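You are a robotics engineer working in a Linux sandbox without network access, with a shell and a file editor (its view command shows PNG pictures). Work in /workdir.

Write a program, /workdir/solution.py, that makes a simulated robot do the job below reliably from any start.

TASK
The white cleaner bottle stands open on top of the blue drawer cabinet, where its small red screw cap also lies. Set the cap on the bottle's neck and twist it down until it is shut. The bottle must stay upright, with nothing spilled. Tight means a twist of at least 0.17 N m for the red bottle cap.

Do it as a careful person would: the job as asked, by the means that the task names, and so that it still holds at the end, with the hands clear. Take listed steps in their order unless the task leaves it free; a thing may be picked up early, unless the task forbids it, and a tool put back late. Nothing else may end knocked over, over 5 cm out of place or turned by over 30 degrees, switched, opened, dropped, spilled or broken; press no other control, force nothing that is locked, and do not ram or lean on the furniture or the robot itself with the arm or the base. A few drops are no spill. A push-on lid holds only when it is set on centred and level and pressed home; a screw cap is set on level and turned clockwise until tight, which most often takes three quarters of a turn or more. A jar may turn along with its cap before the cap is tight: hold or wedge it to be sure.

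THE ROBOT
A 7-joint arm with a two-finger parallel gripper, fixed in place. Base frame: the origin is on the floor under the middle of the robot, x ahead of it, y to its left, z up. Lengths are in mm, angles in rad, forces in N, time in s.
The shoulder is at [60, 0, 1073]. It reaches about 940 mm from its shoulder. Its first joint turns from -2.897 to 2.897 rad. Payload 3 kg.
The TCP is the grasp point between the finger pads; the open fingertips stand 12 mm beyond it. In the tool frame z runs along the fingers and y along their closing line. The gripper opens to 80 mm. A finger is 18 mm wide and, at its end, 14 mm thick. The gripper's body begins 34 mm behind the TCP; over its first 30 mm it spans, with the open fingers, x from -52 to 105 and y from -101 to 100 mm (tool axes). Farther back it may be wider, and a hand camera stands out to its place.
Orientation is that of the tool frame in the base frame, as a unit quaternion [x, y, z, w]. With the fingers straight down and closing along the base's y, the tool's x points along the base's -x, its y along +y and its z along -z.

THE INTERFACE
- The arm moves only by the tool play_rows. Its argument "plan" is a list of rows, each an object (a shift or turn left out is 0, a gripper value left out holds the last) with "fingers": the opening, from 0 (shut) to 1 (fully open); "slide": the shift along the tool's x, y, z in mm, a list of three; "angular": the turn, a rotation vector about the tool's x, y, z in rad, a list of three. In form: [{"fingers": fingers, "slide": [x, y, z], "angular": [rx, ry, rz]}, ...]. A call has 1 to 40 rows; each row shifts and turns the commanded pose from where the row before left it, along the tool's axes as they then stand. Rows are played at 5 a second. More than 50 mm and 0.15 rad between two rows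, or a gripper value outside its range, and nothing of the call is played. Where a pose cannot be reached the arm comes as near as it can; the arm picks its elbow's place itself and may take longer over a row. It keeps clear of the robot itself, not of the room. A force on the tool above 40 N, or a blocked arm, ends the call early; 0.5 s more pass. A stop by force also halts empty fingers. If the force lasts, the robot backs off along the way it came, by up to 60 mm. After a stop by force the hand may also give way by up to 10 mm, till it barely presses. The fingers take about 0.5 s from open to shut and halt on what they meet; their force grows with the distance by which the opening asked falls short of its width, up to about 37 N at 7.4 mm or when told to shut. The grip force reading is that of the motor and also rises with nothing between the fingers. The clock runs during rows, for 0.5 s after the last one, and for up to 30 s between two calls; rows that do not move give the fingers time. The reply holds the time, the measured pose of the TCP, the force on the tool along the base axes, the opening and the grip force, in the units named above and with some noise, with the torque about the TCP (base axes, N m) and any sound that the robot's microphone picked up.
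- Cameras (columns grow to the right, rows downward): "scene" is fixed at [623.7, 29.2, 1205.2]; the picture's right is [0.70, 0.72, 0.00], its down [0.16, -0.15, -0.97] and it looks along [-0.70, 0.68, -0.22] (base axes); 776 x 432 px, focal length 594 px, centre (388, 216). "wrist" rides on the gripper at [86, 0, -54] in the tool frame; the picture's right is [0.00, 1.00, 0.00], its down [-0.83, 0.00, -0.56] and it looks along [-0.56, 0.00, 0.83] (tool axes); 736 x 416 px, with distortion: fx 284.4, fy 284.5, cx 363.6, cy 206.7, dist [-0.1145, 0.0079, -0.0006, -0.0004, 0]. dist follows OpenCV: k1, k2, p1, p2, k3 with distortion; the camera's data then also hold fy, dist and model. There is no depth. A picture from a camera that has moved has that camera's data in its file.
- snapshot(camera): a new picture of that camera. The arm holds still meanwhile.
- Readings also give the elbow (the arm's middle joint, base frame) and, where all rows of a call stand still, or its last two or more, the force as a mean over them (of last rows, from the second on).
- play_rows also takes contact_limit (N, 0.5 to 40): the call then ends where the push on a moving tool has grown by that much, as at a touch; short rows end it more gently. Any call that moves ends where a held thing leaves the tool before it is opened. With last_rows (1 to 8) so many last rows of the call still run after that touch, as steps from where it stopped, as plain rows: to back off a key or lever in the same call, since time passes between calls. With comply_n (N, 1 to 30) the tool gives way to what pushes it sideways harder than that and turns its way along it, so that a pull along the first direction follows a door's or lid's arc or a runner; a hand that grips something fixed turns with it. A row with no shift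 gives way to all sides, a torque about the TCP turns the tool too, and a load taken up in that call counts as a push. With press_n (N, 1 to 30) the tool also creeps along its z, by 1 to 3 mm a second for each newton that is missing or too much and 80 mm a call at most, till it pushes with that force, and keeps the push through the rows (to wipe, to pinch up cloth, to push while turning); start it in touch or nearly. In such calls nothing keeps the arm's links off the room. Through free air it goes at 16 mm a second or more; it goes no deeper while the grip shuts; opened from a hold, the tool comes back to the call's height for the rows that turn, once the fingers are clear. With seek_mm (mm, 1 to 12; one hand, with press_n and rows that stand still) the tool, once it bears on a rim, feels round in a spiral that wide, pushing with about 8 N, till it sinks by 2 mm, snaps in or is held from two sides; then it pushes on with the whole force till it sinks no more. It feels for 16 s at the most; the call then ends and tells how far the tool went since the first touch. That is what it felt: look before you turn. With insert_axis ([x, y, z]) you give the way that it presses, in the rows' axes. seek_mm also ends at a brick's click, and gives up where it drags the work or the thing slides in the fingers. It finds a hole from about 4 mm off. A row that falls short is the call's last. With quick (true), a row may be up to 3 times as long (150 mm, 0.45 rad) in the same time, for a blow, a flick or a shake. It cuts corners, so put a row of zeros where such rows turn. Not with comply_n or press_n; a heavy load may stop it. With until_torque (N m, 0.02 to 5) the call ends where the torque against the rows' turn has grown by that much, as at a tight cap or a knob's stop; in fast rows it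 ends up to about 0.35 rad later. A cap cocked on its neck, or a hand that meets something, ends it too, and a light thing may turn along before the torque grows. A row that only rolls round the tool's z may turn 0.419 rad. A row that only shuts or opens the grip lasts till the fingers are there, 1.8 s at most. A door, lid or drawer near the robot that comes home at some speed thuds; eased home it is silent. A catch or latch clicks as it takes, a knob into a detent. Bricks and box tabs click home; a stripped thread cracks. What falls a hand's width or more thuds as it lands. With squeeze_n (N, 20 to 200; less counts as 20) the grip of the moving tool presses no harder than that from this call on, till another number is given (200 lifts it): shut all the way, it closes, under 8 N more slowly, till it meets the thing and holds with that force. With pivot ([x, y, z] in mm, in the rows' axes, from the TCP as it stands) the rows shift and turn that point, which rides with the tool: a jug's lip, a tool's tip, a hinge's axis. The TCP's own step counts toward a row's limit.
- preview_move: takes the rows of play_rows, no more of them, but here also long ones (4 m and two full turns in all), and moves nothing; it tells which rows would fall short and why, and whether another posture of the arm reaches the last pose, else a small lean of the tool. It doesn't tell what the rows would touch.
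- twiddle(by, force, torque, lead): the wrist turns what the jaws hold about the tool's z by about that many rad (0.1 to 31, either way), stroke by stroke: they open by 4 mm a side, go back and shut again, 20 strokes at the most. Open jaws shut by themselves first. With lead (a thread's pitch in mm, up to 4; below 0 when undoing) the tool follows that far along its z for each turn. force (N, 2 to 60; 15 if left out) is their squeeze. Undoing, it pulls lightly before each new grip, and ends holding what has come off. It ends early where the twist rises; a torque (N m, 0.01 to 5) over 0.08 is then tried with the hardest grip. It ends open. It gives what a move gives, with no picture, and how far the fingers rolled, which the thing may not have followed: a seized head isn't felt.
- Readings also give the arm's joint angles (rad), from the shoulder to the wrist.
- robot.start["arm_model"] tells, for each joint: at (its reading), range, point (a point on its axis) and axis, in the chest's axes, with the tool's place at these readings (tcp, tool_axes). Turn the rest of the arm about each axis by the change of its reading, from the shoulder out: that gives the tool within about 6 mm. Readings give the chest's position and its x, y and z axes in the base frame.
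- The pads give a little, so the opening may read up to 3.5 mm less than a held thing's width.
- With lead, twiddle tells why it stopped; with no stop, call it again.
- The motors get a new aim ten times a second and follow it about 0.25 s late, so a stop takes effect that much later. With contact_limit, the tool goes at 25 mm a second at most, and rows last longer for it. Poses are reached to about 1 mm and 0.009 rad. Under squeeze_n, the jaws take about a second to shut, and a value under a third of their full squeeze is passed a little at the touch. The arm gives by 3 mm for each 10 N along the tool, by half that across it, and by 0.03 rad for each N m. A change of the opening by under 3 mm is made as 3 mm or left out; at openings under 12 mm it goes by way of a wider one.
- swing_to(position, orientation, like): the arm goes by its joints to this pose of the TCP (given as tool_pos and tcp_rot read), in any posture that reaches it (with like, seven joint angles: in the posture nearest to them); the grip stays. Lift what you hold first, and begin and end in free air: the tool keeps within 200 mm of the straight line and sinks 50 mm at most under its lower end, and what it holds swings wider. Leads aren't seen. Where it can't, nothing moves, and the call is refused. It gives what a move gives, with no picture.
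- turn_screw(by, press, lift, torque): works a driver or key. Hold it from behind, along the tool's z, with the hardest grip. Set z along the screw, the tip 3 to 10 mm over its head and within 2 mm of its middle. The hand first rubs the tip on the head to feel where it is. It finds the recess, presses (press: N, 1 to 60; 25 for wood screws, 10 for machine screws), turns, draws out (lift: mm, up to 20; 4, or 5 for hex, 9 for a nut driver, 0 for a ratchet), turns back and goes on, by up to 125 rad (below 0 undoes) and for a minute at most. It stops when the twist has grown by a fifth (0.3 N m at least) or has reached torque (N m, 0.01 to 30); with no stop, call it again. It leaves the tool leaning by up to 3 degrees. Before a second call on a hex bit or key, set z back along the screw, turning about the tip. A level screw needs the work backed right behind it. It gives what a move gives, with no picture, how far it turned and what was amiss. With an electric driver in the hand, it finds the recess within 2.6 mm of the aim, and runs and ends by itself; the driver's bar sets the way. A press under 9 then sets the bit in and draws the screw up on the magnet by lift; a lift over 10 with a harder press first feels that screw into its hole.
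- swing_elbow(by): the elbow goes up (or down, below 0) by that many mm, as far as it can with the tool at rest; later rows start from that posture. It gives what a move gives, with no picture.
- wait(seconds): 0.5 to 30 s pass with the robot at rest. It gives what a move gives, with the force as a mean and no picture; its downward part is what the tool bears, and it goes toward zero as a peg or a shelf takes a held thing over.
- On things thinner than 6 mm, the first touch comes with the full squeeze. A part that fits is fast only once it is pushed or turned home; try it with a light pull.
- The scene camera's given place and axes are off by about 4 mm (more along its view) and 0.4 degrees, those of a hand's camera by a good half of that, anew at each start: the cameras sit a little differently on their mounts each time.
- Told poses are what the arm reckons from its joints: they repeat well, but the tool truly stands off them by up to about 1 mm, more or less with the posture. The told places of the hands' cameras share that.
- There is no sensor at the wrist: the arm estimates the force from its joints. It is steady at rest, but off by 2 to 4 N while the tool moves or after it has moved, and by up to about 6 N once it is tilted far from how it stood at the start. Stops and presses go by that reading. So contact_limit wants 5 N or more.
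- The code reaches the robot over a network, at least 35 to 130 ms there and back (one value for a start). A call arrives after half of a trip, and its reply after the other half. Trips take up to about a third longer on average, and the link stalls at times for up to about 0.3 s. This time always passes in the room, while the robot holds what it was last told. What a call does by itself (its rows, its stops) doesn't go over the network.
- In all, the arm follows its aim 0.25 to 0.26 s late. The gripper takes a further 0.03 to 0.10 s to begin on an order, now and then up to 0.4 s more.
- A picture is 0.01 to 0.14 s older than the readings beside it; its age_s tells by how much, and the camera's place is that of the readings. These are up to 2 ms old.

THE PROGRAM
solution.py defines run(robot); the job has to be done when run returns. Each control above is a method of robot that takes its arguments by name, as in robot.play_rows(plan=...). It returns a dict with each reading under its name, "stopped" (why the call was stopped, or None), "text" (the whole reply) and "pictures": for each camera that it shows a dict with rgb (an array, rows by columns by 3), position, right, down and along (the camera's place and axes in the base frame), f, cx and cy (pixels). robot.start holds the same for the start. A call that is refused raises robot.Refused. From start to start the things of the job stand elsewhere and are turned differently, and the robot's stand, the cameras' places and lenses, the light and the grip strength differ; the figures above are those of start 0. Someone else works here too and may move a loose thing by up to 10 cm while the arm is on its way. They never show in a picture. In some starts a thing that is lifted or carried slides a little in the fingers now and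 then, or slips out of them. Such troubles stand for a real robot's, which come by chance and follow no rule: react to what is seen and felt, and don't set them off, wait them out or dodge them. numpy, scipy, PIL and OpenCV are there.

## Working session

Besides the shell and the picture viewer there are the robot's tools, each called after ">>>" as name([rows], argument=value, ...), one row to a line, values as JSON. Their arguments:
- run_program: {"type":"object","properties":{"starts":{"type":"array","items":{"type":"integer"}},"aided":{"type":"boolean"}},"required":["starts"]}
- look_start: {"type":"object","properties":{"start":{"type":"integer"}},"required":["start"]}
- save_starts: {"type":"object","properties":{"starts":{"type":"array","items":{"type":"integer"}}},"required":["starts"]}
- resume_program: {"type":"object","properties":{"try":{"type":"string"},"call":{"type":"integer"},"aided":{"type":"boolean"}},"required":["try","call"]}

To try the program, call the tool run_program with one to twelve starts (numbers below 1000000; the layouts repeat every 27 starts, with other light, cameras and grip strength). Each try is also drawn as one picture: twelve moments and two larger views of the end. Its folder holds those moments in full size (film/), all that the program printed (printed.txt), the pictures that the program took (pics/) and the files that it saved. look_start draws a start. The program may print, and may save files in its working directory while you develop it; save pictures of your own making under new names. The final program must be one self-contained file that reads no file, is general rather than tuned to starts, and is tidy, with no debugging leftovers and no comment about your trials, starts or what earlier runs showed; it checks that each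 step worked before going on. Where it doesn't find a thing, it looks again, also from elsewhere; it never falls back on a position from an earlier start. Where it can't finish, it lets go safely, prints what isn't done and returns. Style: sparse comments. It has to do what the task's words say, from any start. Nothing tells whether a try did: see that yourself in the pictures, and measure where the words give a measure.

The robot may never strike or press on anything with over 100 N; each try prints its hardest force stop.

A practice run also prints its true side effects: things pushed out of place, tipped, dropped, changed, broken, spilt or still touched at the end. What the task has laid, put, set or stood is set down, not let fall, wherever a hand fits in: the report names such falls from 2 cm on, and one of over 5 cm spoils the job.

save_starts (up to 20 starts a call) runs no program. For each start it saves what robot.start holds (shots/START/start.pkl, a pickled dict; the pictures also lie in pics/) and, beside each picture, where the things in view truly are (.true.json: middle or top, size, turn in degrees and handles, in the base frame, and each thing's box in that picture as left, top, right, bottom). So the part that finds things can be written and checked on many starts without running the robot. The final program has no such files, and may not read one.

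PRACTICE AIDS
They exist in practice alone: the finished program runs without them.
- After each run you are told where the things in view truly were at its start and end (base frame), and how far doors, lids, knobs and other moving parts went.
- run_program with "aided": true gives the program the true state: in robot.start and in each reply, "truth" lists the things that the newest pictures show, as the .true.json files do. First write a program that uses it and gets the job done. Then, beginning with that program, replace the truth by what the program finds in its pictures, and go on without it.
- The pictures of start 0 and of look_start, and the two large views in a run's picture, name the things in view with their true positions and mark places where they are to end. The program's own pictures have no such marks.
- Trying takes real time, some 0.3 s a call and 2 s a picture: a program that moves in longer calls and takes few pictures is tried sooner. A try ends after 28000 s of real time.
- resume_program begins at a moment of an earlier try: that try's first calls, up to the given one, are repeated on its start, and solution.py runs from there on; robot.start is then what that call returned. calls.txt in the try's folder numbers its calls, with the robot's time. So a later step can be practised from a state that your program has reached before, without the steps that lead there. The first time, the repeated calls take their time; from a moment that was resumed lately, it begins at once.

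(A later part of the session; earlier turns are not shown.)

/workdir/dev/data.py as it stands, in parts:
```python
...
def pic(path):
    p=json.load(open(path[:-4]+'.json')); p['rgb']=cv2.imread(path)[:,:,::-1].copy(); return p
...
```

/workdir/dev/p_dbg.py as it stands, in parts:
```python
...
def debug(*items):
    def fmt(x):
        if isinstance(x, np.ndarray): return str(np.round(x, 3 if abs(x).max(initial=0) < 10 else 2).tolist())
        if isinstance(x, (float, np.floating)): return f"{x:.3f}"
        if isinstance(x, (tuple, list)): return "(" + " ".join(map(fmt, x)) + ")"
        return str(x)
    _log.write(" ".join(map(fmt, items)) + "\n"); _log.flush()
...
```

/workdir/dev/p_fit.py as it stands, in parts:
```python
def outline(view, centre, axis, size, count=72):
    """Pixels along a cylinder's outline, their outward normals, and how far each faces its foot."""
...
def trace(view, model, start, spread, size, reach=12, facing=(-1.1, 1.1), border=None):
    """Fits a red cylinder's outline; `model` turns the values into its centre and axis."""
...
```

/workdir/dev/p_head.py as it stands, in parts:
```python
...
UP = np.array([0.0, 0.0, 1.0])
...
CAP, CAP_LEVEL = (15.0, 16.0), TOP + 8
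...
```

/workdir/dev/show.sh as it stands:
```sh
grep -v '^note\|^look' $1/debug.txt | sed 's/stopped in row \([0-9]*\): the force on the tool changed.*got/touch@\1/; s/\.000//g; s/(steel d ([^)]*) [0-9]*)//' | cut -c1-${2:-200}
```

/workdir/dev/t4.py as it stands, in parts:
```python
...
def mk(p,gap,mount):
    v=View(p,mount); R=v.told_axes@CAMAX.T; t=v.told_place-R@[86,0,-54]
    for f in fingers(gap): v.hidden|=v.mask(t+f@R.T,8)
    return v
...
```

```bash
cd /workdir && cat dev/p_job.py
```

```text
def hand_points(gap):
    parts = [*fingers(gap),
             block((-23, 23), (-102, 102), (-85, -34), 14), block((-33, 33), (-102, 108), (-104, -80), 14),
             block((-53, -22), (-23, 23), (-86, -43), 12),
             block((70, 108), (-22, 22), (-88, -46), 12), block((25, 75), (-12, 12), (-105, -70), 14)]
    parts += [circle(np.array([0, 0, -z]), UP, 50 if z < 150 else 66, 20) for z in range(100, 301, 25)]
    parts += [circle(np.array([-42, -42, -z]), UP, 32, 14) for z in (105, 130, 155)]
    return np.vstack(parts)


HAND = hand_points(80 * OPEN)


def cylinder_distance(points, centre, radius, top):
    aside, above = np.linalg.norm(points[:, :2] - centre[:2], axis=1) - radius, points[:, 2] - top
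    return (np.hypot(np.maximum(aside, 0), np.maximum(above, 0)) + np.minimum(np.maximum(aside, above), 0)).min()


def at_level(pose, level):
    return np.r_[pose[0][:2], level], pose[1], pose[2]


def in_reach(pose):
    """Whether the wrist stays within the arm's length, at the pose and lifted from it."""
    flange = ([pose[0], at_level(pose, TRAVEL)[0]] - SHOULDER) @ attitude(*pose[1:]) - [0, 0, 207]
    return np.hypot(np.linalg.norm(flange[:, :2], axis=1) - 88, flange[:, 2]).max() < 700


class Unfinished(Exception):
    pass


class Job:
    def __init__(self, robot):
        self.robot, self.arm = robot, Arm(robot)
        self.mount = np.zeros(6)
        self.views, self.things = [], []
        self.cabinet = self.cap = self.ring = self.dish = None
        self.held = None  # the cap in the tool frame: x, y, z and the tool's tilt that holds it level
        self.held_border = self.held_bias = self.free_load = 0.0
        self.on_bottle = False

    # Looking

    def snapshot(self):
        view = View(self.robot.snapshot(camera="wrist")["pictures"]["wrist"], self.mount)
        for finger in fingers(self.arm.state["finger_gap"]):
            view.hidden |= view.mask(self.arm.place + finger @ self.arm.axes.T, 8)
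        return view

    def note(self, view, thing, guess, size, level, tolerance):
        """Adds a sighting to `thing`, or starts a new one if it stands elsewhere now."""
        fit = trace_upright(view, np.r_[guess[:2], level if thing is None else thing.centre[2]], size)
        debug("note", size, fit and (fit.values, len(fit.planes), fit.border, fit.error), thing and thing.centre)
        if fit is None:
            return None
        distance = np.linalg.norm(fit.values - view.told_place)
        if thing is None or np.linalg.norm(fit.values - thing.centre) > tolerance + distance / 100:
            thing = Thing(size, level, fit.values)
            self.things.append(thing)
        thing.sightings.append((view, fit.planes))
        return thing

    def look(self, view=None, tolerance=3.0):
        """Updates the cap on the cabinet and the bottle; returns which of the two were seen."""
        view = view or self.snapshot()
        cap = ring = None
        if self.held is None:
            self.views.append(view)
            guess, score = self.cabinet.spot_cap([view])
            if score > 45:
                cap = self.note(view, self.cap, guess, CAP, CAP_LEVEL, tolerance)
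            cover = guess if score > 45 else self.cap and self.cap.centre
        else:
            cover = self.cap_centre()
        guess, score = self.cabinet.spot_ring([view], cover)
        if score > 7:
            ring = self.note(view, self.ring, guess, RING, RING_LEVEL, tolerance)
        self.cap, self.ring = cap or self.cap, ring or self.ring
        adjust(self.mount, self.things)
        debug("look", self.mount, self.cap and self.cap.centre, self.ring and self.ring.centre)
        return cap is not None, ring is not None

    def look_round(self, place, wrists):
        views = []
        for wrist in wrists:
            self.arm.move((place, yaw_for(place, wrist), 0.0))
            views.append(self.snapshot())
        return views

    def find_cabinet(self):
        guesses = [guess for picture in self.robot.start["pictures"].values()
                   for guess in cap_guesses(View(picture, np.zeros(6)))]
        angles = [azimuth(centre) for _, centre in sorted(guesses, key=lambda guess: guess[0])[:2]]
        angles += [min(azimuth(self.arm.place), 1.5) - offset for offset in (0.0, 0.6)]
        self.arm.leave_mast()
        for angle in angles:
            place = np.r_[SHOULDER[:2], 1200] + 380 * bearing(angle)
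            pose = (place, self.arm.pose[1], 0.0)
            if not (self.arm.can_reach(pose) and self.arm.move(pose)):
                continue
            views = self.look_round(place, (0.7, 0.0, -0.7))
            cabinet = Cabinet(views, place + 270 * bearing(angle))
            if cabinet.score > 0.6:
                self.cabinet = cabinet
                for view in views:
                    self.look(view, tolerance=12.0)
                return
        raise Unfinished("the cabinet was not found")

    def search(self, found):
        """Looks down on the cabinet from further places until `found` holds."""
        for offset in [(0, 100), (-150, 150), (150, 150), (0, -100), (0, 250)]:
            for wrist in (0.9, -0.9):
                if found():
                    return True
                place = self.open_spot(self.cabinet.middle + self.cabinet.axes @ [*offset, 0], 1090)
                self.travel((place, yaw_for(place, wrist), 0.0))
                self.look(tolerance=12.0)
        return found()

    def calibrate(self):
        """Views the bottle's ring from three sides, which tells how the camera sits on the hand."""
        if not self.search(lambda: self.ring is not None):
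            raise Unfinished("the bottle was not found")
        sightings = []
        for wrist in (-1.0, 0.0, 1.0, 0.4, -0.6, -1.6, -0.2):
            place = self.open_spot(self.ring.centre, 1025)
            self.travel((place, yaw_for(place, wrist), 0.0))
            if self.look(tolerance=12.0)[1]:
                sightings.append(self.ring)
            if sightings.count(self.ring) >= 3:
                return
        raise Unfinished("the bottle's neck could not be made out")

    # Moving about

    def open_spot(self, point, level):
        """The nearest place where the upright hand can turn freely."""
        place = np.r_[point[:2], level]
        place -= max(self.cabinet.local(place)[1] - HOUSING[1] + 135, 0) * self.cabinet.axes[:, 1]
        return place - max(np.linalg.norm((place - SHOULDER)[:2]) - 745, 0) * bearing(azimuth(place))

    def way(self, pose):
        """Waypoints to a pose above the things, turning the hand only where it has room."""
        place, yaw, tilt = self.arm.pose
        place[2] = max(place[2], TRAVEL)
        if abs(pose[1] - yaw) + abs(pose[2] - tilt) < 0.15 and np.linalg.norm((pose[0] - place)[:2]) < 20:
            return [pose]
        return [(self.open_spot(place, place[2]), yaw, 0.0), (self.open_spot(pose[0], pose[0][2]), pose[1], 0.0), pose]

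    def rise(self):
        return self.arm.place[2] > TRAVEL - 3 or self.arm.move(at_level(self.arm.pose, TRAVEL), step=20.0)

    def travel(self, pose):
        return self.rise() and self.arm.move(*self.way(pose))

    def clearance(self, pose):
        """The hand's least distance to the housing and, on a straight way down, to the things."""
        points = pose[0] + HAND @ attitude(*pose[1:]).T
        distances = [self.cabinet.housing_distance(points).min(), points[HAND[:, 2] < -20, 2].min() - TOP]
        if pose[0][2] < RING_LEVEL:
            distances += [cylinder_distance(points, self.ring.centre, BOTTLE[0], TOP + 124),
                          cylinder_distance(points, self.ring.centre, RING[0], TOP + BOTTLE[1])]
            if self.dish is not None:
                distances.append(cylinder_distance(points, self.dish, DISH[0] + 4, TOP + DISH[1]))
        return min(distances)

    def stroke(self, tilt):
        """The yaw from which the hand can turn clockwise on the bottle, and how far."""
        place = self.ring.centre + (SHUT + GRIP) * UP
        poses = [(place, yaw, tilt) for yaw in yaw_for(place, WRISTS)]
        labels, count = ndimage.label([in_reach(pose) and self.clearance(pose) > 12 for pose in poses])
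        if not count:
            return None, 0.0
        free = WRISTS[labels == np.bincount(labels)[1:].argmax() + 1]
        first = np.clip(-STROKE / 2 - 0.2, free[0], max(free[-1] - STROKE, free[0]))
        return yaw_for(place, first), min(free[-1] - first, STROKE)

    def tilt_costs(self):
        spans = {tilt: self.stroke(tilt)[1] for tilt in TILTS}
        return {tilt: 25 * abs(tilt) + 15 * max(1.3 - span, 0) for tilt, span in spans.items() if span > 0.2}

    def plan_grasp(self, centre):
        """A pose round the cap that is clear of everything and can also turn on the bottle."""
        options = []
        for tilt, cost in self.tilt_costs().items():
            place = np.r_[centre[:2], max(CAP_LEVEL + GRIP, TOP + 12 * np.cos(tilt) + 10 * abs(np.sin(tilt)) + 1.7)]
            for wrist in WRISTS:
                pose = (place, yaw_for(place, wrist), tilt)
                room = self.clearance(pose) if in_reach(pose) else 0
                behind_camera = (self.ring.centre - place) @ bearing(pose[1]) > 40
                if room > 3:
                    options.append((cost + 200 / min(room, 25) + abs(wrist + 0.4) + 3 * behind_camera, pose))
        for cost, pose in sorted(options, key=lambda option: option[0])[:15]:
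            debug("grasp option", cost, pose, self.clearance(pose), self.stroke(pose[2]))
            if self.arm.can_reach(*self.way(at_level(pose, TRAVEL)), pose):
                return pose
        return None

    # Fetching the cap

    def find_dish(self):
        centre, score = self.cabinet.spot_dish(self.views[-5:])
        debug("dish", centre, score)
        self.dish = centre if score > 0.06 else None

    def pick(self):
        """One go at grasping the cap; gives up early if something has been moved."""
        if not self.search(lambda: self.cap is not None):
            raise Unfinished("the cap was not found on the cabinet")
        self.find_dish()
        self.rise()
        cap, ring, pose = self.cap, self.ring, self.plan_grasp(self.cap.centre)
        if pose is None:
            raise Unfinished("there is no room to grasp the cap")
        self.travel(at_level(pose, TRAVEL))
        self.arm.grip(OPEN)
        self.look()
        self.find_dish()
        for height in (45.0, 0.0):
            if self.cap is not cap or self.ring is not ring or self.clearance(pose) < 1:
                return False
            pose = (np.r_[cap.centre[:2], pose[0][2]], *pose[1:])
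            if not self.arm.move(at_level(pose, pose[0][2] + height), step=5.0, contact_limit=8):
                return False
            if not self.look()[0]:
                self.cap = None
                return False
        if self.cap is not cap:
            return False
        self.arm.grip(0.0, squeeze_n=20)
        view = self.snapshot()
        fit = trace_upright(view, cap.centre, CAP)
        if not self.arm.holding or fit is None:
            self.arm.grip(OPEN)
            return False
        self.cap = None
        self.held = np.r_[(fit.values - self.arm.place) @ self.arm.axes, self.arm.pose[2]]
        self.held_border = fit.border
        self.held_bias = self.trace_held(view).values - self.held
        debug("held", self.held, self.held_bias, fit.border, fit.error, fit.values - cap.centre)
        return True

    def cap_centre(self):
        return self.arm.place + self.arm.axes @ self.held[:3]

    def cap_pose(self, centre, yaw):
        """The pose that holds the cap level at `centre`."""
        return centre - attitude(yaw, self.held[3]) @ self.held[:3], yaw, self.held[3]

    def trace_held(self, view):
        place, axes = self.arm.place, self.arm.axes
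        return trace(view, lambda v: (place + axes @ v[:3], axes @ attitude(0.0, v[3])[2]), self.held,
                     np.array([2.0, 0.5, 2.0, 0.1]), CAP, reach=24, border=self.held_border)

    def check_hold(self, view):
        """Follows any slip in the fingers; returns whether the cap is still well held."""
        fit = self.trace_held(view) if self.arm.holding else None
        debug("hold", fit and (fit.values - self.held_bias - self.held, fit.error, len(fit.planes)))
        if fit is None or fit.error > 1.5:
            return False
        slip = fit.values - self.held_bias - self.held
        if np.linalg.norm(slip[:3]) > 0.8 or abs(slip[3]) > 0.04:
            self.held = self.held + slip
        return True

    def put_down(self):
        """Sets a held cap back on the cabinet and opens the hand."""
        if self.arm.holding:
            self.rise()
            spots = [self.cabinet.middle + self.cabinet.axes @ [x, y, 0] for x in (0, -100, 100, -180, 180) for y in (80, 160)]
            poses = [self.cap_pose(np.r_[spot[:2], CAP_LEVEL], yaw) for spot in spots for yaw in yaw_for(spot, WRISTS[::4])]
            pose = max(filter(in_reach, poses), key=lambda pose: min(self.clearance(pose), 50) - abs(pose[1] - self.arm.pose[1]))
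            self.travel(at_level(pose, TRAVEL))
            self.arm.move(at_level(pose, pose[0][2] + 20), step=5.0, contact_limit=8)
            self.arm.move(at_level(pose, pose[0][2] - 5), step=2.0, contact_limit=6)
        self.arm.grip(OPEN)
        self.held = self.cap = None
        self.rise()

    # Setting it on the neck

    def hover(self):
        """Brings the cap down to just above the neck, watching both; returns the yaw, or None."""
        for _ in range(5):
            ring, (yaw, _) = self.ring, self.stroke(self.held[3])
            if yaw is None:
                return None
            self.travel(at_level(self.cap_pose(ring.centre, yaw), TRAVEL))
            for height in (None, 18.0, 5.0):
                if height:
                    self.arm.move(self.cap_pose(ring.centre + (ON_RIM + height) * UP, yaw), step=10.0)
                view = self.snapshot()
                if not self.check_hold(view):
                    return None
                if not self.look(view)[1]:
                    self.find_ring()
                    break
                if self.ring is not ring:
                    break
            else:
                return yaw
        return None

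    def find_ring(self):
        count = len(self.ring.sightings)
        old = self.ring
        if not self.search(lambda: self.ring is not old or len(old.sightings) > count):
            raise Unfinished("the bottle was lost from view")

    def seat(self):
        """Lowers the cap on the neck; where it lands on the rim, it is lifted and tried close by."""
        yaw = self.hover()
        if yaw is None:
            return False
        neck = self.ring.centre.copy()
        for along, across in PECKS:
            target = neck + along * bearing(yaw) + across * bearing(yaw + np.pi / 2)
            self.arm.settle(self.cap_pose(target + (ON_RIM + 3.5) * UP, yaw))
            self.free_load = self.arm.load
            for _ in range(3):
                self.arm.move(self.cap_pose(target + (SHUT - 3) * UP, yaw), step=2.0, contact_limit=6)
                height = self.cap_centre()[2] - neck[2]
                debug("touch", along, across, height, self.cap_centre() - neck, self.arm.state["wrist_force"], self.arm.state["stopped"])
                if height < ON_RIM + 1:
                    break
            if not self.arm.holding:
                return False
            if height < SHUT + 5:
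                return True
            self.arm.move(at_level(self.arm.pose, self.arm.place[2] + 5), step=3.0)
        return False

    # Screwing it down

    def twist(self, angle, rows, push=0.0, **options):
        """Turns the cap clockwise about its own axis while going down by `push`."""
        down = -self.arm.axes[2]
        if "press_n" in options:
            options["insert_axis"] = down.tolist()
        row = {"fingers": 0.0, "slide": (down * push / rows).tolist(), "angular": (down * angle / rows).tolist()}
        done = self.arm.play([row] * rows, pivot=self.held[:3].tolist(), squeeze_n=200, **options)
        debug("twist", round(angle, 2), round(push, 1), options.get("press_n"), self.cap_centre() - self.ring.centre, self.arm.state["wrist_force"], self.arm.state["wrist_torque"], self.arm.state["finger_gap"], self.arm.state["stopped"])
        return done

    def bear_down(self, angle):
        """Twists while pressing the bottle on the cabinet so that it holds, and returns the twist.

        The torque reading has an offset, so the twist is taken as what fades while the hand rests.
        """
        if self.arm.load < 25:
            self.twist(0.0, 8, press_n=28)
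        for _ in range(3):
            push = np.clip(0.4 * (PRESS - np.linalg.norm(self.arm.state["wrist_force"])), -2.0, 2.0)
            if not self.twist(angle / 3, 5, push):
                return 0.0
        strained = self.arm.state["wrist_torque"][2]
        self.arm.wait(7.0)
        self.arm.wait(1.0)
        debug("gauge", strained - self.arm.state["wrist_torque"][2], self.arm.state["wrist_force"])
        return strained - self.arm.state["wrist_torque"][2]

    def release(self):
        """Takes the press off, without lifting the bottle, and opens the fingers."""
        for _ in range(3):
            load = self.arm.load - self.free_load
            if load > 6:
                self.twist(0.0, 4, -0.4 * (load - 3))
        centre = self.cap_centre()
        self.arm.grip(OPEN)
        self.held = None
        self.ring.centre[:2] = centre[:2]

    def inspect(self):
        """Finds the capped bottle again; returns the cap's height over the ring, or None."""
        view = self.snapshot()
        whole = (CAP[0], SHUT + 9)
        fit = trace_upright(view, self.ring.centre + (SHUT + 7) / 2 * UP, whole, reach=20)
        if fit is not None:
            fit = trace_upright(view, np.r_[fit.values[:2], self.ring.centre[2]], RING, reach=0)
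        if fit is None:
            return None
        debug("inspect", fit.values - self.ring.centre, fit.error, fit.border)
        self.ring.centre = ring = fit.values
        fit = trace(view, lambda z: (ring + z * UP, UP), [SHUT], 10.0, CAP, reach=5, facing=(-1.1, -0.4), border=self.held_border)
        debug("cap height", fit and (fit.values, fit.error))
        return fit and fit.values[0]

    def regrip(self):
        """Takes hold of the cap again at the start of a stroke; returns the stroke's length."""
        costs = self.tilt_costs()
        if not costs:
            raise Unfinished("there is no room to turn the cap")
        tilt = min(costs, key=costs.get)
        yaw, span = self.stroke(tilt)
        pose = (self.ring.centre + (SHUT + GRIP + 1 + 4 * abs(tilt)) * UP, yaw, tilt)
        if abs(tilt - self.arm.pose[2]) > 0.05:
            self.travel(at_level(pose, TRAVEL))
        else:
            self.arm.move(at_level(self.arm.pose, pose[0][2] + 25), at_level(pose, pose[0][2] + 25), step=15.0)
        for level in (pose[0][2] + 25, None):
            if level:
                self.arm.move(at_level(pose, level), step=15.0)
            height = self.inspect() if level else height
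        if height is None:
            raise Unfinished("the cap was not seen on the bottle")
        centre = self.ring.centre + np.clip(height, SHUT, SHUT + 3) * UP
        pose = (centre + (GRIP + 4 * abs(tilt)) * UP, yaw, tilt)
        self.arm.move(at_level(pose, pose[0][2] + 20), pose, step=5.0, contact_limit=8)
        self.free_load = self.arm.load
        self.arm.grip(0.0, squeeze_n=20)
        if not self.arm.holding:
            raise Unfinished("the cap could not be gripped on the bottle")
        self.held = np.r_[(centre - self.arm.place) @ self.arm.axes * [1, 0, 1], tilt]
        return span

    def tighten(self):
        turned, span = 0.0, self.stroke(self.held[3])[1]
        self.twist(0.0, 5, press_n=10)
        for _ in range(24):
            if turned < FREE_TURN:
                self.twist(span, int(span / 0.11) + 1, press_n=10)
                turned += span
            else:
                steps = max(round(span / 0.6), 1)
                for _ in range(steps):
                    turned += span / steps
                    if self.bear_down(span / steps) >= TIGHT:
                        self.release()
                        return
            if turned > 16:
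                break
            self.release()
            span = self.regrip()
        raise Unfinished("the cap is on the bottle but did not come tight")

    def do(self):
        self.find_cabinet()
        self.calibrate()
        for _ in range(10):
            if not self.pick():
                self.rise()
            elif self.seat():
                break
            else:
                self.put_down()
        else:
            raise Unfinished("the cap could not be set on the bottle")
        self.on_bottle = True
        self.tighten()
        self.arm.move(at_level(self.arm.pose, self.arm.place[2] + 25), step=10.0)
        height = self.inspect()
        if height is None or height > SHUT + 2:
            raise Unfinished("the cap turned tight but does not look fully down")

    def let_go(self):
        if self.held is not None:
            self.release() if self.on_bottle else self.put_down()
        if self.cabinet is not None:
            self.travel((self.open_spot(self.arm.place, 1120), self.arm.pose[1], 0.0))


def run(robot):
    job = Job(robot)
    try:
        job.do()
        print("The cap is on the bottle and tight.")
    except (Unfinished, robot.Refused) as trouble:
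        print("Not done:", trouble)
    try:
        job.let_go()
    except robot.Refused as trouble:
        print("The hand could not be taken clear:", trouble)
```

```bash
cd /workdir && sh dev/show.sh runs/020_start12 220 | head -90; ls runs/020_start12/pics | head -80
```

```text
PIC 3.700 ([235.6, 336.9, 1200.6] 3.532 -0) 0.555 ((cleaner (425 402 874) 0) )
PIC 5.900 ([235.2, 337.1, 1199.9] 4.234 0.003) -0.073 ((cleaner (425 402 874) 0) )
PIC 8 ([235.7, 337.1, 1200.1] 4.928 -0.006) -0.716 ((cleaner (425 402 874) 0) )
PIC 11.600 ([390.1, 436.9, 1024.6] 5.068 0.001) -1.005 ((cleaner (425 402 874) 0)  (red bot (410 665 808) 0))
PIC 14.700 ([390.5, 437.7, 1025.1] 4.069 -0.003) -0.002 ((cleaner (425 402 874) 0)  (red bot (410 665 808) 0))
PIC 17.800 ([390.8, 437.7, 1024.9] 3.062 0.002) 0.998 ((cleaner (425 402 874) 0)  (red bot (410 665 808) 0))
dish [394.66, 512.09, 850.0] 0.244
grasp option 17.809 ([409.72, 666.01, 815.76] 5.329 -0.244) 29.282 (3.876 1.400)
PIC 24.600 ([410.3, 666.0, 998.9] 5.330 -0.246) -1.173 ((cleaner (425 402 874) 0) (red bot (410 665 808) 0) )
dish [394.66, 506.43, 850.0] 0.241
PIC 31.300 ([410.7, 666.3, 860.5] 5.330 -0.240) -1.201 ((cleaner (425 402 874) 0) (red bot (410 665 808) 0) )
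PIC 34.100 ([410.4, 665.5, 816.1] 5.330 -0.240) -1.210 ((cleaner (425 402 874) 0) (red bot (410 665 808) 0) )
PIC 36 ([410.4, 665.8, 816.1] 5.330 -0.247) -1.213 ((cleaner (425 402 874) 0) (red bot (411 665 809) 0) )
held [-0.493, -0.691, 8.864, -0.247] [-0.018, -0.013, 0.013, 0.0] -0.120 0.195 [-0.581, 2.63, 0.0]
PIC 43 ([423.2, 401.9, 1000.0] 3.878 -0.246) 0.141 ((cleaner (425 402 874) 0) (red bot (424 402 993) 0) )
hold ([-0.722, 0.749, -0.085, -0.023] 0.324 34)
PIC 44.400 ([421.9, 401.2, 981.7] 3.873 -0.274) 0.161 ((cleaner (425 402 874) 0) (red bot (423 401 975) 2) )
hold ([-0.284, -0.236, 0.006, 0.006] 0.320 34)
PIC 45.900 ([423.3, 401.6, 969.6] 3.874 -0.269) 0.168 ((cleaner (425 402 874) 0) (red bot (424 401 963) 1) )
hold ([-0.972, -0.118, 0.915, 0.031] 0.268 35)
settle [-0.057, 0.188, 0.175] 0.005 -0.002 0.001
STOP 49.700 [422.3, 400.5, 963.2] touch@7 () (0.880 0.044 -0.042 2.402 -0.045 0.457 0.134)
touch 0 0 22.885 [0.24, 0.03, 22.89] (1.300 -0.900 -0.300) touch@7
settle [-0.715, -0.541, 0.075] -0.002 0.005 -0.006
settle [0.485, 0.259, 0.675] 0.005 -0 0.002
settle [-1.015, 0.159, -0.225] -0.003 -0.001 0.003
settle [0.285, 0.559, 0.175] 0.005 -0 0.002
settle [-0.015, -1.141, -0.325] -0.003 0 0.001
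STOP 60.500 [421.4, 399.2, 963.2] touch@5 () (0.873 0.040 -0.037 2.407 -0.051 0.457 0.148)
touch 1 0 22.875 [-0.65, -1.32, 22.87] (0.100 -1.200 1) touch@5
settle [0.101, 0.418, 0.575] 0.004 -0.001 -0.009
settle [-0.299, -0.582, 0.075] -0.003 0.001 0.005
settle [-0.099, 0.218, 0.275] 0.003 0.002 -0.004
STOP 68.500 [423.4, 402.0, 962.9] touch@7 () (0.867 0.047 -0.030 2.398 -0.059 0.454 0.152)
touch -1 0 22.597 [1.39, 1.5, 22.6] (0.200 -0.600 1.900) touch@7
settle [-0.827, -0.27, 0.375] 0.003 0.001 0.003
settle [0.173, -0.17, -0.325] -0.008 -0.003 -0.002
STOP 74.700 [423.2, 399.9, 963.1] touch@6 () (0.862 0.042 -0.026 2.405 -0.061 0.449 0.159)
touch 0 1 22.809 [1.22, -0.6, 22.81] (1 -0.600 0.400) touch@6
settle [-0.486, -0.354, 0.475] 0.001 -0.004 0.001
settle [-0.286, -0.154, 0.675] 0 0.004 -0.003
STOP 81 [422.0, 401.9, 963.2] touch@6 () (0.859 0.045 -0.019 2.395 -0.047 0.468 0.145)
touch 0 -1 22.849 [-0.11, 1.37, 22.85] (0.800 -1.600 0.800) touch@6
settle [-0.373, 0.629, -0.025] -0.002 -0 -0.004
settle [0.427, -0.071, 0.075] -0.002 -0 -0.004
settle [-0.473, -0.171, 0.375] -0.001 -0.001 0.004
settle [-0.573, 0.029, -0.625] -0.001 -0.001 0.004
settle [0.427, -0.271, 0.675] 0 0.005 -0.002
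STOP 92.100 [421.0, 399.3, 963.0] touch@6 () (0.850 0.038 -0.012 2.407 -0.058 0.461 0.150)
touch 2 0 22.671 [-1.06, -1.23, 22.67] (-0.500 -0.800 -0.800) touch@6
settle [-0.341, -0.253, -0.025] 0 0.001 -0.001
settle [0.459, -0.453, 0.375] -0.001 -0.004 0.006
settle [-0.241, 0.347, 0.575] 0 0.001 -0.001
settle [-0.341, 0.347, 0.075] 0 0.001 -0.001
settle [-0.241, 0.347, -0.825] 0 0.001 -0.001
STOP 103.200 [424.1, 402.4, 962.7] touch@6 () (0.843 0.051 -0.005 2.395 -0.058 0.459 0.150)
touch -2 0 22.388 [2.08, 1.88, 22.39] (0.800 0.200 -0.700) touch@6
settle [-0.429, 0.376, 0.075] -0.001 -0.002 0.006
settle [-0.629, -0.724, -0.725] 0 0.003 -0.001
settle [0.671, 0.076, 0.775] 0.001 0.005 0
settle [-0.429, 0.076, 0.075] -0.001 -0.008 -0
settle [-0.229, 0.276, -0.125] 0.001 0.005 0
STOP 114.200 [422.0, 399.4, 963.2] touch@6 () (0.834 0.040 0.002 2.403 -0.054 0.461 0.147)
touch 1.300 1.100 22.871 [-0.06, -1.13, 22.87] (-0.700 -1.100 0.400) touch@6
settle [-0.084, 0.0, -0.025] 0 0.001 -0.001
STOP 118.900 [422.7, 402.5, 963.0] touch@6 () (0.833 0.047 0.007 2.400 -0.044 0.454 0.141)
touch -1.300 -1.100 22.704 [0.65, 2.07, 22.7] (0.300 -0.600 -0.400) touch@6
settle [-0.555, -0.357, -0.025] 0.001 -0.006 0
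settle [0.645, -0.657, 0.375] 0.001 -0.006 0
settle [-0.955, 0.343, 0.375] 0.001 0.007 0.001
settle [0.245, 0.543, 0.175] 0 -0.001 -0.007
settle [0.145, -0.757, -0.625] -0.001 -0 0.007
STOP 130 [420.6, 400.6, 963.1] touch@6 () (0.827 0.040 0.012 2.407 -0.070 0.454 0.162)
touch 1.300 -1.100 22.794 [-1.4, 0.08, 22.79] (-0.100 -1.400 1.200) touch@6
settle [-0.459, -0.267, -0.025] 0.001 0.002 0.001
settle [0.541, -0.267, 0.175] 0.001 0.002 0.001
settle [-0.759, -0.167, -0.025] 0.001 0.002 0.001
settle [0.041, -0.167, 0.075] 0.001 -0.004 -0.005
STOP 139.600 [424.2, 401.0, 962.9] touch@7 () (0.817 0.045 0.017 2.407 -0.056 0.438 0.155)
touch -1.300 1.100 22.637 [2.23, 0.57, 22.64] (0.200 -0.500 -0.200) touch@7
STOP 156.200 [528.0, 673.0, 815.3] touch@14 () (0.969 1.122 0.014 1.019 -0.154 0.780 0.513)
PIC 162.800 ([418.3, 646.9, 1089.5] 3.304 -0) 0.915 ((cleaner (425 402 874) 0) (red bot (529 673 808) 0) )
dish [391.83, 514.92, 850.0] 0.240
grasp option 17.109 ([529.06, 673.57, 815.76] 4.504 -0.244) 34.269 (3.876 1.400)
PIC 168 ([529.3, 673.2, 1001.2] 4.504 -0.240) -0.379 ((cleaner (425 402 874) 0) (red bot (529 673 808) 0) )
dish [394.66, 517.75, 850.0] 0.246
PIC 175.100 ([530.3, 674.7, 861.3] 4.504 -0.247) -0.387 ((cleaner (425 402 874) 0) (red bot (529 673 808) 0) )
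PIC 178.200 ([528.4, 674.8, 815.0] 4.504 -0.247) -0.389 ((cleaner (425 402 874) 0) (red bot (529 673 808) 0) )
PIC 184.900 ([418.3, 646.9, 1090.2] 3.312 0.002) 0.915 ((cleaner (425 402 874) 0) (red bot (529 673 808) 0) )
dish [391.83, 520.58, 850.0] 0.250
000_scene.json
000_scene.png
000_wrist.json
000_wrist.png
004_wrist.json
004_wrist.png
007_wrist.json
007_wrist.png
009_wrist.json
009_wrist.png
012_wrist.json
012_wrist.png
014_wrist.json
014_wrist.png
017_wrist.json
017_wrist.png
022_wrist.json
022_wrist.png
025_wrist.json
025_wrist.png
027_wrist.json
027_wrist.png
029_wrist.json
029_wrist.png
033_wrist.json
033_wrist.png
036_wrist.json
036_wrist.png
038_wrist.json
038_wrist.png
123_wrist.json
123_wrist.png
128_wrist.json
128_wrist.png
130_wrist.json
130_wrist.png
133_wrist.json
133_wrist.png
136_wrist.json
136_wrist.png
141_wrist.json
141_wrist.png
143_wrist.json
143_wrist.png
146_wrist.json
146_wrist.png
149_wrist.json
149_wrist.png
154_wrist.json
154_wrist.png
156_wrist.json
156_wrist.png
158_wrist.json
158_wrist.png
162_wrist.json
162_wrist.png
166_wrist.json
166_wrist.png
169_wrist.json
169_wrist.png
171_wrist.json
171_wrist.png
174_wrist.json
174_wrist.png
179_wrist.json
179_wrist.png
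181_wrist.json
181_wrist.png
183_wrist.json
183_wrist.png
187_wrist.json
187_wrist.png
191_wrist.json
191_wrist.png
194_wrist.json
194_wrist.png
196_wrist.json
196_wrist.png
199_wrist.json
199_wrist.png
```

```bash
cd /workdir && cut -c1-220 runs/020_start26/debug.txt | head -70; ls runs/020_start26/pics | head -30
```

```text
PIC 11.300 ([129.4, 374.0, 1200.7] 3.827 -0.002) 0.983 ((cleaner (216.000 797.000 874.000) 0))
PIC 13.300 ([128.5, 373.3, 1199.6] 4.533 -0.001) 0.368 ((cleaner (216.000 797.000 874.000) 0))
PIC 15.300 ([129.0, 373.8, 1200.1] 5.232 -0.002) -0.227 ((cleaner (216.000 797.000 874.000) 0))
note (15.000 16.000) ([195.75, 717.53, 808.0] 72 1.065 0.151) None
look [0.0, -0.0, 0.0, 0.0, 0.0, 0.0] [195.76, 717.52, 808.0] None
note (15.000 16.000) ([195.71, 717.07, 808.0] 72 1.040 0.204) [195.76, 717.52, 808.0]
note (14.800 2.000) ([212.36, 792.67, 931.0] 39 -1.012 0.139) None
look [-0.153, 0.035, 0.033, -0.0, -0.0, -0.0] [196.14, 717.22, 808.0] [212.8, 792.96, 931.0]
note (15.000 16.000) ([195.54, 717.3, 808.0] 72 1.052 0.095) [196.14, 717.22, 808.0]
look [0.065, -0.23, -0.077, 0.0, -0.001, -0.0] [195.71, 716.77, 808.01] [212.49, 792.3, 931.0]
PIC 19.700 ([201.8, 732.0, 1025.6] 5.523 0.000) -1.236 ((cleaner (216.000 797.000 874.000) 0) (red bot (199.000 720.000 808.000) 0) (steel d (319.000 820.000 825.000) 0))
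note (15.000 16.000) ([195.59, 720.9, 808.01] 68 0.747 0.240) [195.71, 716.77, 808.01]
note (14.800 2.000) ([212.52, 796.6, 931.0] 39 0.163 0.138) [212.49, 792.3, 931.0]
look [1.435, -0.288, -2.832, -0.002, -0.001, -0.003] [194.89, 719.9, 807.6] [211.52, 797.0, 931.05]
PIC 22.600 ([198.9, 732.2, 1025.3] 4.523 -0.001) -0.271 ((cleaner (216.000 797.000 874.000) 0) (red bot (199.000 720.000 808.000) 0) (steel d (319.000 820.000 825.000) 0))
note (15.000 16.000) ([195.14, 721.7, 807.6] 72 0.546 0.237) [194.89, 719.9, 807.6]
note (14.800 2.000) ([211.72, 799.36, 931.05] 39 -0.183 0.112) [211.52, 797.0, 931.05]
look [-0.999, -1.477, -3.986, -0.005, 0.001, -0.001] [196.59, 720.63, 807.47] [213.74, 798.12, 931.14]
PIC 25.600 ([201.1, 731.5, 1025.1] 3.526 -0.002) 0.688 ((cleaner (216.000 797.000 874.000) 0) (red bot (199.000 720.000 808.000) 0) (steel d (319.000 820.000 825.000) 0))
note (15.000 16.000) ([196.53, 720.56, 807.47] 70 0.558 0.277) [196.59, 720.63, 807.47]
note (14.800 2.000) ([213.77, 798.38, 931.14] 39 -0.272 0.096) [213.74, 798.12, 931.14]
look [-1.065, -1.472, -3.968, -0.005, 0.001, -0.0] [196.58, 720.61, 807.49] [213.75, 798.24, 931.1]
dish [315.82, 815.23, 850.0] 0.209
grasp option 21.292 ([196.58, 720.61, 816.4] 4.525 -0.349) 16.440 (5.522 1.900)
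PIC 30.200 ([196.3, 720.2, 1000.8] 4.523 -0.353) -0.450 ((cleaner (216.000 797.000 874.000) 0) (red bot (199.000 720.000 808.000) 0) (steel d (319.000 820.000 825.000) 0))
note (15.000 16.000) ([197.0, 720.67, 807.49] 72 0.426 0.138) [196.58, 720.61, 807.49]
note (14.800 2.000) ([214.28, 798.57, 931.1] 39 -0.073 0.122) [213.75, 798.24, 931.1]
look [-0.919, -1.43, -4.091, -0.005, 0.001, -0.0] [196.68, 720.61, 807.69] [213.8, 798.24, 931.25]
dish [319.82, 819.23, 850.0] 0.210
PIC 36.800 ([196.8, 719.8, 860.3] 4.521 -0.345) -0.576 ((cleaner (216.000 797.000 874.000) 0) (red bot (199.000 720.000 808.000) 0) (steel d (319.000 820.000 825.000) 0))
note (15.000 16.000) ([196.82, 720.15, 807.69] 72 0.220 0.466) [196.68, 720.61, 807.69]
look [-0.741, -1.272, -4.25, -0.004, 0.0, -0.001] [196.71, 720.61, 807.51] [213.7, 798.29, 931.33]
PIC 39.600 ([196.6, 720.5, 816.7] 4.522 -0.344) -0.613 ((cleaner (216.000 797.000 874.000) 0) (red bot (199.000 720.000 808.000) 0) (steel d (319.000 820.000 825.000) 0))
note (15.000 16.000) None [196.71, 720.61, 807.51]
look [-0.741, -1.272, -4.25, -0.004, 0.0, -0.001] [196.71, 720.61, 807.51] [213.7, 798.29, 931.33]
PIC 45.600 ([232.7, 724.5, 1090.4] 3.579 -0.002) 0.623 ((cleaner (216.000 797.000 874.000) 0) (red bot (199.000 720.000 808.000) 0) (steel d (319.000 820.000 825.000) 0))
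note (15.000 16.000) ([196.67, 720.5, 808.0] 72 0.549 0.253) None
note (14.800 2.000) ([213.27, 797.92, 931.33] 39 -0.301 0.105) [213.7, 798.29, 931.33]
look [-0.647, -1.191, -4.168, -0.004, 0.0, -0.001] [196.76, 720.56, 808.0] [213.57, 798.23, 931.41]
dish [315.82, 819.23, 850.0] 0.231
grasp option 21.327 ([196.76, 720.56, 816.4] 4.525 -0.349) 16.393 (5.522 1.900)
PIC 50.100 ([196.8, 721.0, 999.6] 4.523 -0.347) -0.452 ((cleaner (216.000 797.000 874.000) 0) (red bot (199.000 720.000 808.000) 0) (steel d (319.000 820.000 825.000) 0))
note (15.000 16.000) ([197.0, 720.42, 808.0] 72 0.469 0.157) [196.76, 720.56, 808.0]
note (14.800 2.000) ([214.18, 798.55, 931.41] 39 -0.112 0.092) [213.57, 798.23, 931.41]
look [-0.595, -1.138, -4.126, -0.004, -0.0, -0.001] [196.96, 720.6, 807.83] [213.62, 798.19, 931.51]
dish [311.82, 819.23, 850.0] 0.209
PIC 56.800 ([196.0, 719.9, 862.5] 4.521 -0.347) -0.579 ((cleaner (216.000 797.000 874.000) 0) (red bot (199.000 720.000 808.000) 0) (steel d (319.000 820.000 825.000) 0))
note (15.000 16.000) ([196.85, 720.6, 807.83] 72 0.227 0.492) [196.96, 720.6, 807.83]
look [-0.638, -1.143, -4.134, -0.004, 0.0, -0.001] [196.93, 720.61, 807.81] [213.65, 798.19, 931.51]
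PIC 59.700 ([197.5, 720.5, 816.1] 4.521 -0.347) -0.611 ((cleaner (216.000 797.000 874.000) 0) (red bot (199.000 720.000 808.000) 0) (steel d (319.000 820.000 825.000) 0))
note (15.000 16.000) None [196.93, 720.61, 807.81]
look [-0.639, -1.143, -4.134, -0.004, 0.0, -0.001] [196.93, 720.61, 807.81] [213.65, 798.19, 931.51]
PIC 65.800 ([233.1, 724.2, 1089.8] 3.581 -0.001) 0.627 ((cleaner (216.000 797.000 874.000) 0) (red bot (199.000 720.000 808.000) 0) (steel d (319.000 820.000 825.000) 0))
note (15.000 16.000) ([196.87, 720.96, 808.0] 72 0.635 0.267) None
note (14.800 2.000) ([213.42, 798.31, 931.51] 40 -0.283 0.067) [213.65, 798.19, 931.51]
look [-0.603, -1.104, -4.099, -0.004, 0.0, -0.001] [196.92, 720.97, 808.0] [213.59, 798.23, 931.53]
dish [311.82, 819.23, 850.0] 0.231
grasp option 21.660 ([196.92, 720.97, 816.4] 4.525 -0.349) 15.958 (5.522 1.900)
PIC 70.300 ([196.4, 721.4, 1000.2] 4.528 -0.347) -0.449 ((cleaner (216.000 797.000 874.000) 0) (red bot (199.000 720.000 808.000) 0) (steel d (319.000 820.000 825.000) 0))
note (15.000 16.000) ([196.61, 720.53, 808.0] 72 0.458 0.134) [196.92, 720.97, 808.0]
note (14.800 2.000) ([213.84, 798.35, 931.53] 39 -0.035 0.101) [213.59, 798.23, 931.53]
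look [-0.625, -1.071, -4.072, -0.004, -0.0, -0.001] [196.79, 720.82, 807.54] [213.65, 798.2, 931.55]
dish [311.82, 819.23, 850.0] 0.210
PIC 77.000 ([196.5, 721.7, 860.6] 4.527 -0.347) -0.574 ((cleaner (216.000 797.000 874.000) 0) (red bot (199.000 720.000 808.000) 0) (steel d (319.000 820.000 825.000) 0))
note (15.000 16.000) ([196.64, 721.03, 807.54] 72 0.159 0.464) [196.79, 720.82, 807.54]
look [-0.681, -1.103, -4.031, -0.004, 0.0, -0.001] [196.72, 720.81, 807.66] [213.69, 798.2, 931.51]
PIC 79.800 ([196.2, 720.4, 815.8] 4.519 -0.347) -0.606 ((cleaner (216.000 797.000 874.000) 0) (red bot (199.000 720.000 808.000) 0) (steel d (319.000 820.000 825.000) 0))
note (15.000 16.000) None [196.72, 720.81, 807.66]
look [-0.681, -1.103, -4.031, -0.004, 0.0, -0.001] [196.72, 720.81, 807.66] [213.69, 798.2, 931.51]
PIC 85.900 ([232.4, 724.0, 1089.7] 3.579 -0.002) 0.632 ((cleaner (216.000 797.000 874.000) 0) (red bot (199.000 720.000 808.000) 0) (steel d (319.000 820.000 825.000) 0))
000_scene.json
000_scene.png
000_wrist.json
000_wrist.png
006_wrist.json
006_wrist.png
008_wrist.json
008_wrist.png
011_wrist.json
011_wrist.png
013_wrist.json
013_wrist.png
016_wrist.json
016_wrist.png
018_wrist.json
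018_wrist.png
023_wrist.json
023_wrist.png
026_wrist.json
026_wrist.png
028_wrist.json
028_wrist.png
032_wrist.json
032_wrist.png
037_wrist.json
037_wrist.png
040_wrist.json
040_wrist.png
042_wrist.json
042_wrist.png
```

```bash
cd /workdir && python -c "
from PIL import Image
a=[Image.open(f'runs/020_start26/pics/{n}_wrist.png') for n in ('026','028')]+[Image.open(f'runs/020_start12/pics/{n}_wrist.png') for n in ('027','029','036','038')]
W=Image.new('RGB',(736*2,416*3))
for i,im in enumerate(a): W.paste(im,((i%2)*736,(i//2)*416))
W.save('/tmp/a.png')
"; cat dev/data.py dev/t3.py dev/t4.py
```

```text
import glob, json, cv2, numpy as np, pickle, re
def pic(path):
    p=json.load(open(path[:-4]+'.json')); p['rgb']=cv2.imread(path)[:,:,::-1].copy(); return p
def pics(run, cam='wrist'):
    return [pic(f) for f in sorted(glob.glob(f'{run}/pics/*_{cam}.png'))]
def over(s):
    return pics(glob.glob(f'/workdir/runs/01[678]_start{s}')[0])[1:4]
def layout_truth(l):
    T={}
    for s in (l,l+27):
        for f in glob.glob(f'/workdir/shots/{s}/pics/*.true.json'):
            for t in json.load(open(f))['things']: T[t['name']]=t
    for f in glob.glob(f'/workdir/runs/01[78]_start{l+108}/pics/*.true.json'):
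        for t in json.load(open(f))['things']: T[t['name']]=t
    return T
import sys,time; sys.path.insert(0,'/workdir/dev')
from data import *
exec(open('/workdir/dev/p_head.py').read()+open('/workdir/dev/p_vis.py').read())
CAMAX=np.column_stack([[0,1,0],[-0.8286,0,-0.5599],[-0.5599,0,0.8286]])
def mk(p,gap=80,mount=None):
    v=View(p,np.zeros(6) if mount is None else mount); R=v.told_axes@CAMAX.T; t=v.told_place-R@[86,0,-54]
    for f in fingers(gap): v.hidden|=v.mask(t+f@R.T,8)
    return v
if __name__=='__main__':
  ims=[]
  for s in range(108,135):
    V=[mk(p) for p in over(s)]; T=layout_truth(s-108); b=T['cleaner bottle']['centre']
    t0=time.time(); c=Cabinet(V,np.array(b)+[0,-20,0]); t1=time.time()
    cap,sc=c.spot_cap(V)
    ring,sr=c.spot_ring(V,cap)
    dish,sd=c.spot_dish(V)
    ex=np.array([120,100,0])@c.axes.T
    print(s,'cab',c.middle[:2].round(),np.degrees(c.angle).round(),round(float(c.score),2),round(t1-t0,1),'cap',cap[:2].round(),round(float(sc)),'ring',(ring-b)[:2].round(),round(float(sr),1),'dish',(dish-cap-ex)[:2].round(),round(float(sd),2),'wall',c.housing_distance(ring).round(),c.housing_distance(cap).round())
    if s in(108,120):
        im=over(s)[1]['rgb'][:,:,::-1].copy(); im[V[1].hidden>0]//=2; ims.append(im)
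  cv2.imwrite('/workdir/dev/v.png',np.hstack(ims))
import sys,time; sys.path.insert(0,'/workdir/dev')
from data import *
exec(''.join(open(f'/workdir/dev/p_{n}.py').read() for n in ('head','vis','fit')))
CAMAX=np.column_stack([[0,1,0],[-0.8286,0,-0.5599],[-0.5599,0,0.8286]])
def mk(p,gap,mount):
    v=View(p,mount); R=v.told_axes@CAMAX.T; t=v.told_place-R@[86,0,-54]
    for f in fingers(gap): v.hidden|=v.mask(t+f@R.T,8)
    return v
if __name__=='__main__':
  for s in range(108,135,2):
    m=np.zeros(6)
    V=[mk(p,80,m) for p in over(s)]; T=layout_truth(s-108); b=T['cleaner bottle']['centre']
    c=Cabinet(V,np.array(b)+[0,-20,0])
    cap,sc=c.spot_cap(V); ring,sr=c.spot_ring(V,cap)
    C=Thing(CAP,CAP_LEVEL,cap); Rg=Thing(RING,RING_LEVEL,ring); o=[]
    t0=time.time()
    for v in V:
        c1,s1=c.spot_cap([v]); r1,s2=c.spot_ring([v],cap)
        for th,g,sc in((C,c1,s1),(Rg,r1,s2)):
            f=trace_upright(v,g,th.size,reach=5)
            o.append((int(sc),len(f.planes),round(float(f.error),2),int(np.linalg.norm(f.values-th.centre))) if f else (int(sc),None))
            if f and np.linalg.norm(f.values-th.centre)<15: th.sightings.append((v,f.planes))
    t1=time.time(); adjust(m,[C,Rg])
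    print(s,o,m.round(3),(Rg.centre-b).round(1),round(t1-t0,1),round(time.time()-t1,1))
```

View /tmp/a.png

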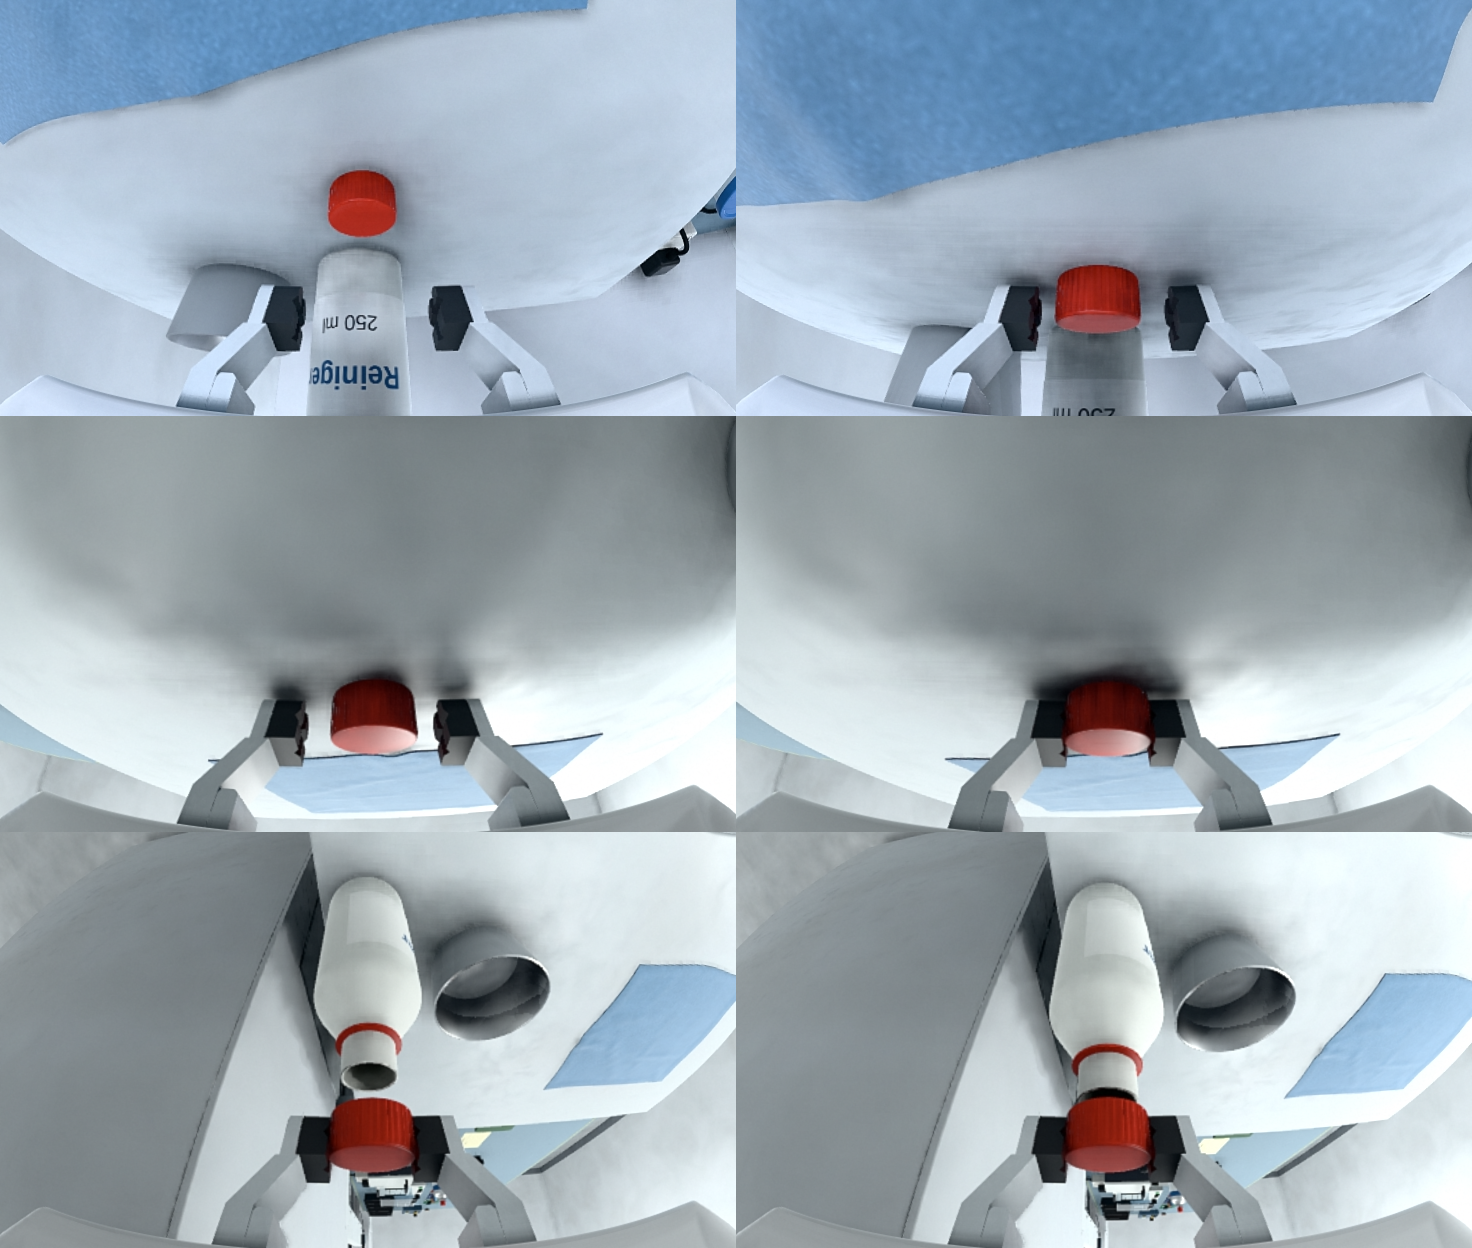

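```bash
cd /workdir && cat > dev/t5.py <<'EOF'
import sys; sys.path.insert(0,'/workdir/dev')
from t4 import *
import matplotlib; matplotlib.use('Agg'); import matplotlib.pyplot as plt
cases=[('020_start26','026',48,[-0.741,-1.272,-4.25,-0.004,0,-0.001],[196.7,720.6,807.6]),
('020_start26','028',48,[-0.741,-1.272,-4.25,-0.004,0,-0.001],[196.7,720.6,807.6])]
import re
L=[l for l in open('runs/020_start12/debug.txt') if l.startswith('look')]
for l in L[:10]: print(l.strip())
m=eval(re.findall(r'\[.*?\]',L[8])[0]); c=eval(re.findall(r'\[.*?\]',L[8])[1])
cases+=[('020_start12','025',48,m,c),('020_start12','027',48,m,c),('020_start12','029',28,m,c)]
fig,ax=plt.subplots(2,len(cases),figsize=(20,9))
for i,(r,n,gap,m,c) in enumerate(cases):
    p=pic(f'runs/{r}/pics/{n}_wrist.png'); v=mk(p,gap,np.array(m,float)); c=np.array(c)
    f=trace(v,lambda xy:(np.r_[xy,c[2]],UP),c[:2],50.,CAP)
    print(r,n,f.values,f.border,f.error,len(f.planes))
    f3=trace(v,lambda xy:(xy,UP),c,50.,CAP)
    print('   3dof',f3.values,f3.border,f3.error,len(f3.planes))
    pts,nn,faces=outline(v,c,UP,CAP)
    x0,y0=pts.mean(0).astype(int)
    ax[0,i].imshow(p['rgb']); ax[0,i].plot(*pts.T,'g.',ms=3); ax[0,i].set_xlim(x0-60,x0+60); ax[0,i].set_ylim(y0+55,y0-55)
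    ax[1,i].imshow(v.red); ax[1,i].plot(*pts.T,'r.',ms=3); ax[1,i].set_xlim(x0-60,x0+60); ax[1,i].set_ylim(y0+55,y0-55)
plt.tight_layout(); plt.savefig('/tmp/a.png')
EOF
python dev/t5.py
```

```text
Traceback (most recent call last):
  File "/workdir/dev/t5.py", line 3, in <module>
    import matplotlib; matplotlib.use('Agg'); import matplotlib.pyplot as plt
    ^^^^^^^^^^^^^^^^^
ModuleNotFoundError: No module named 'matplotlib'
```

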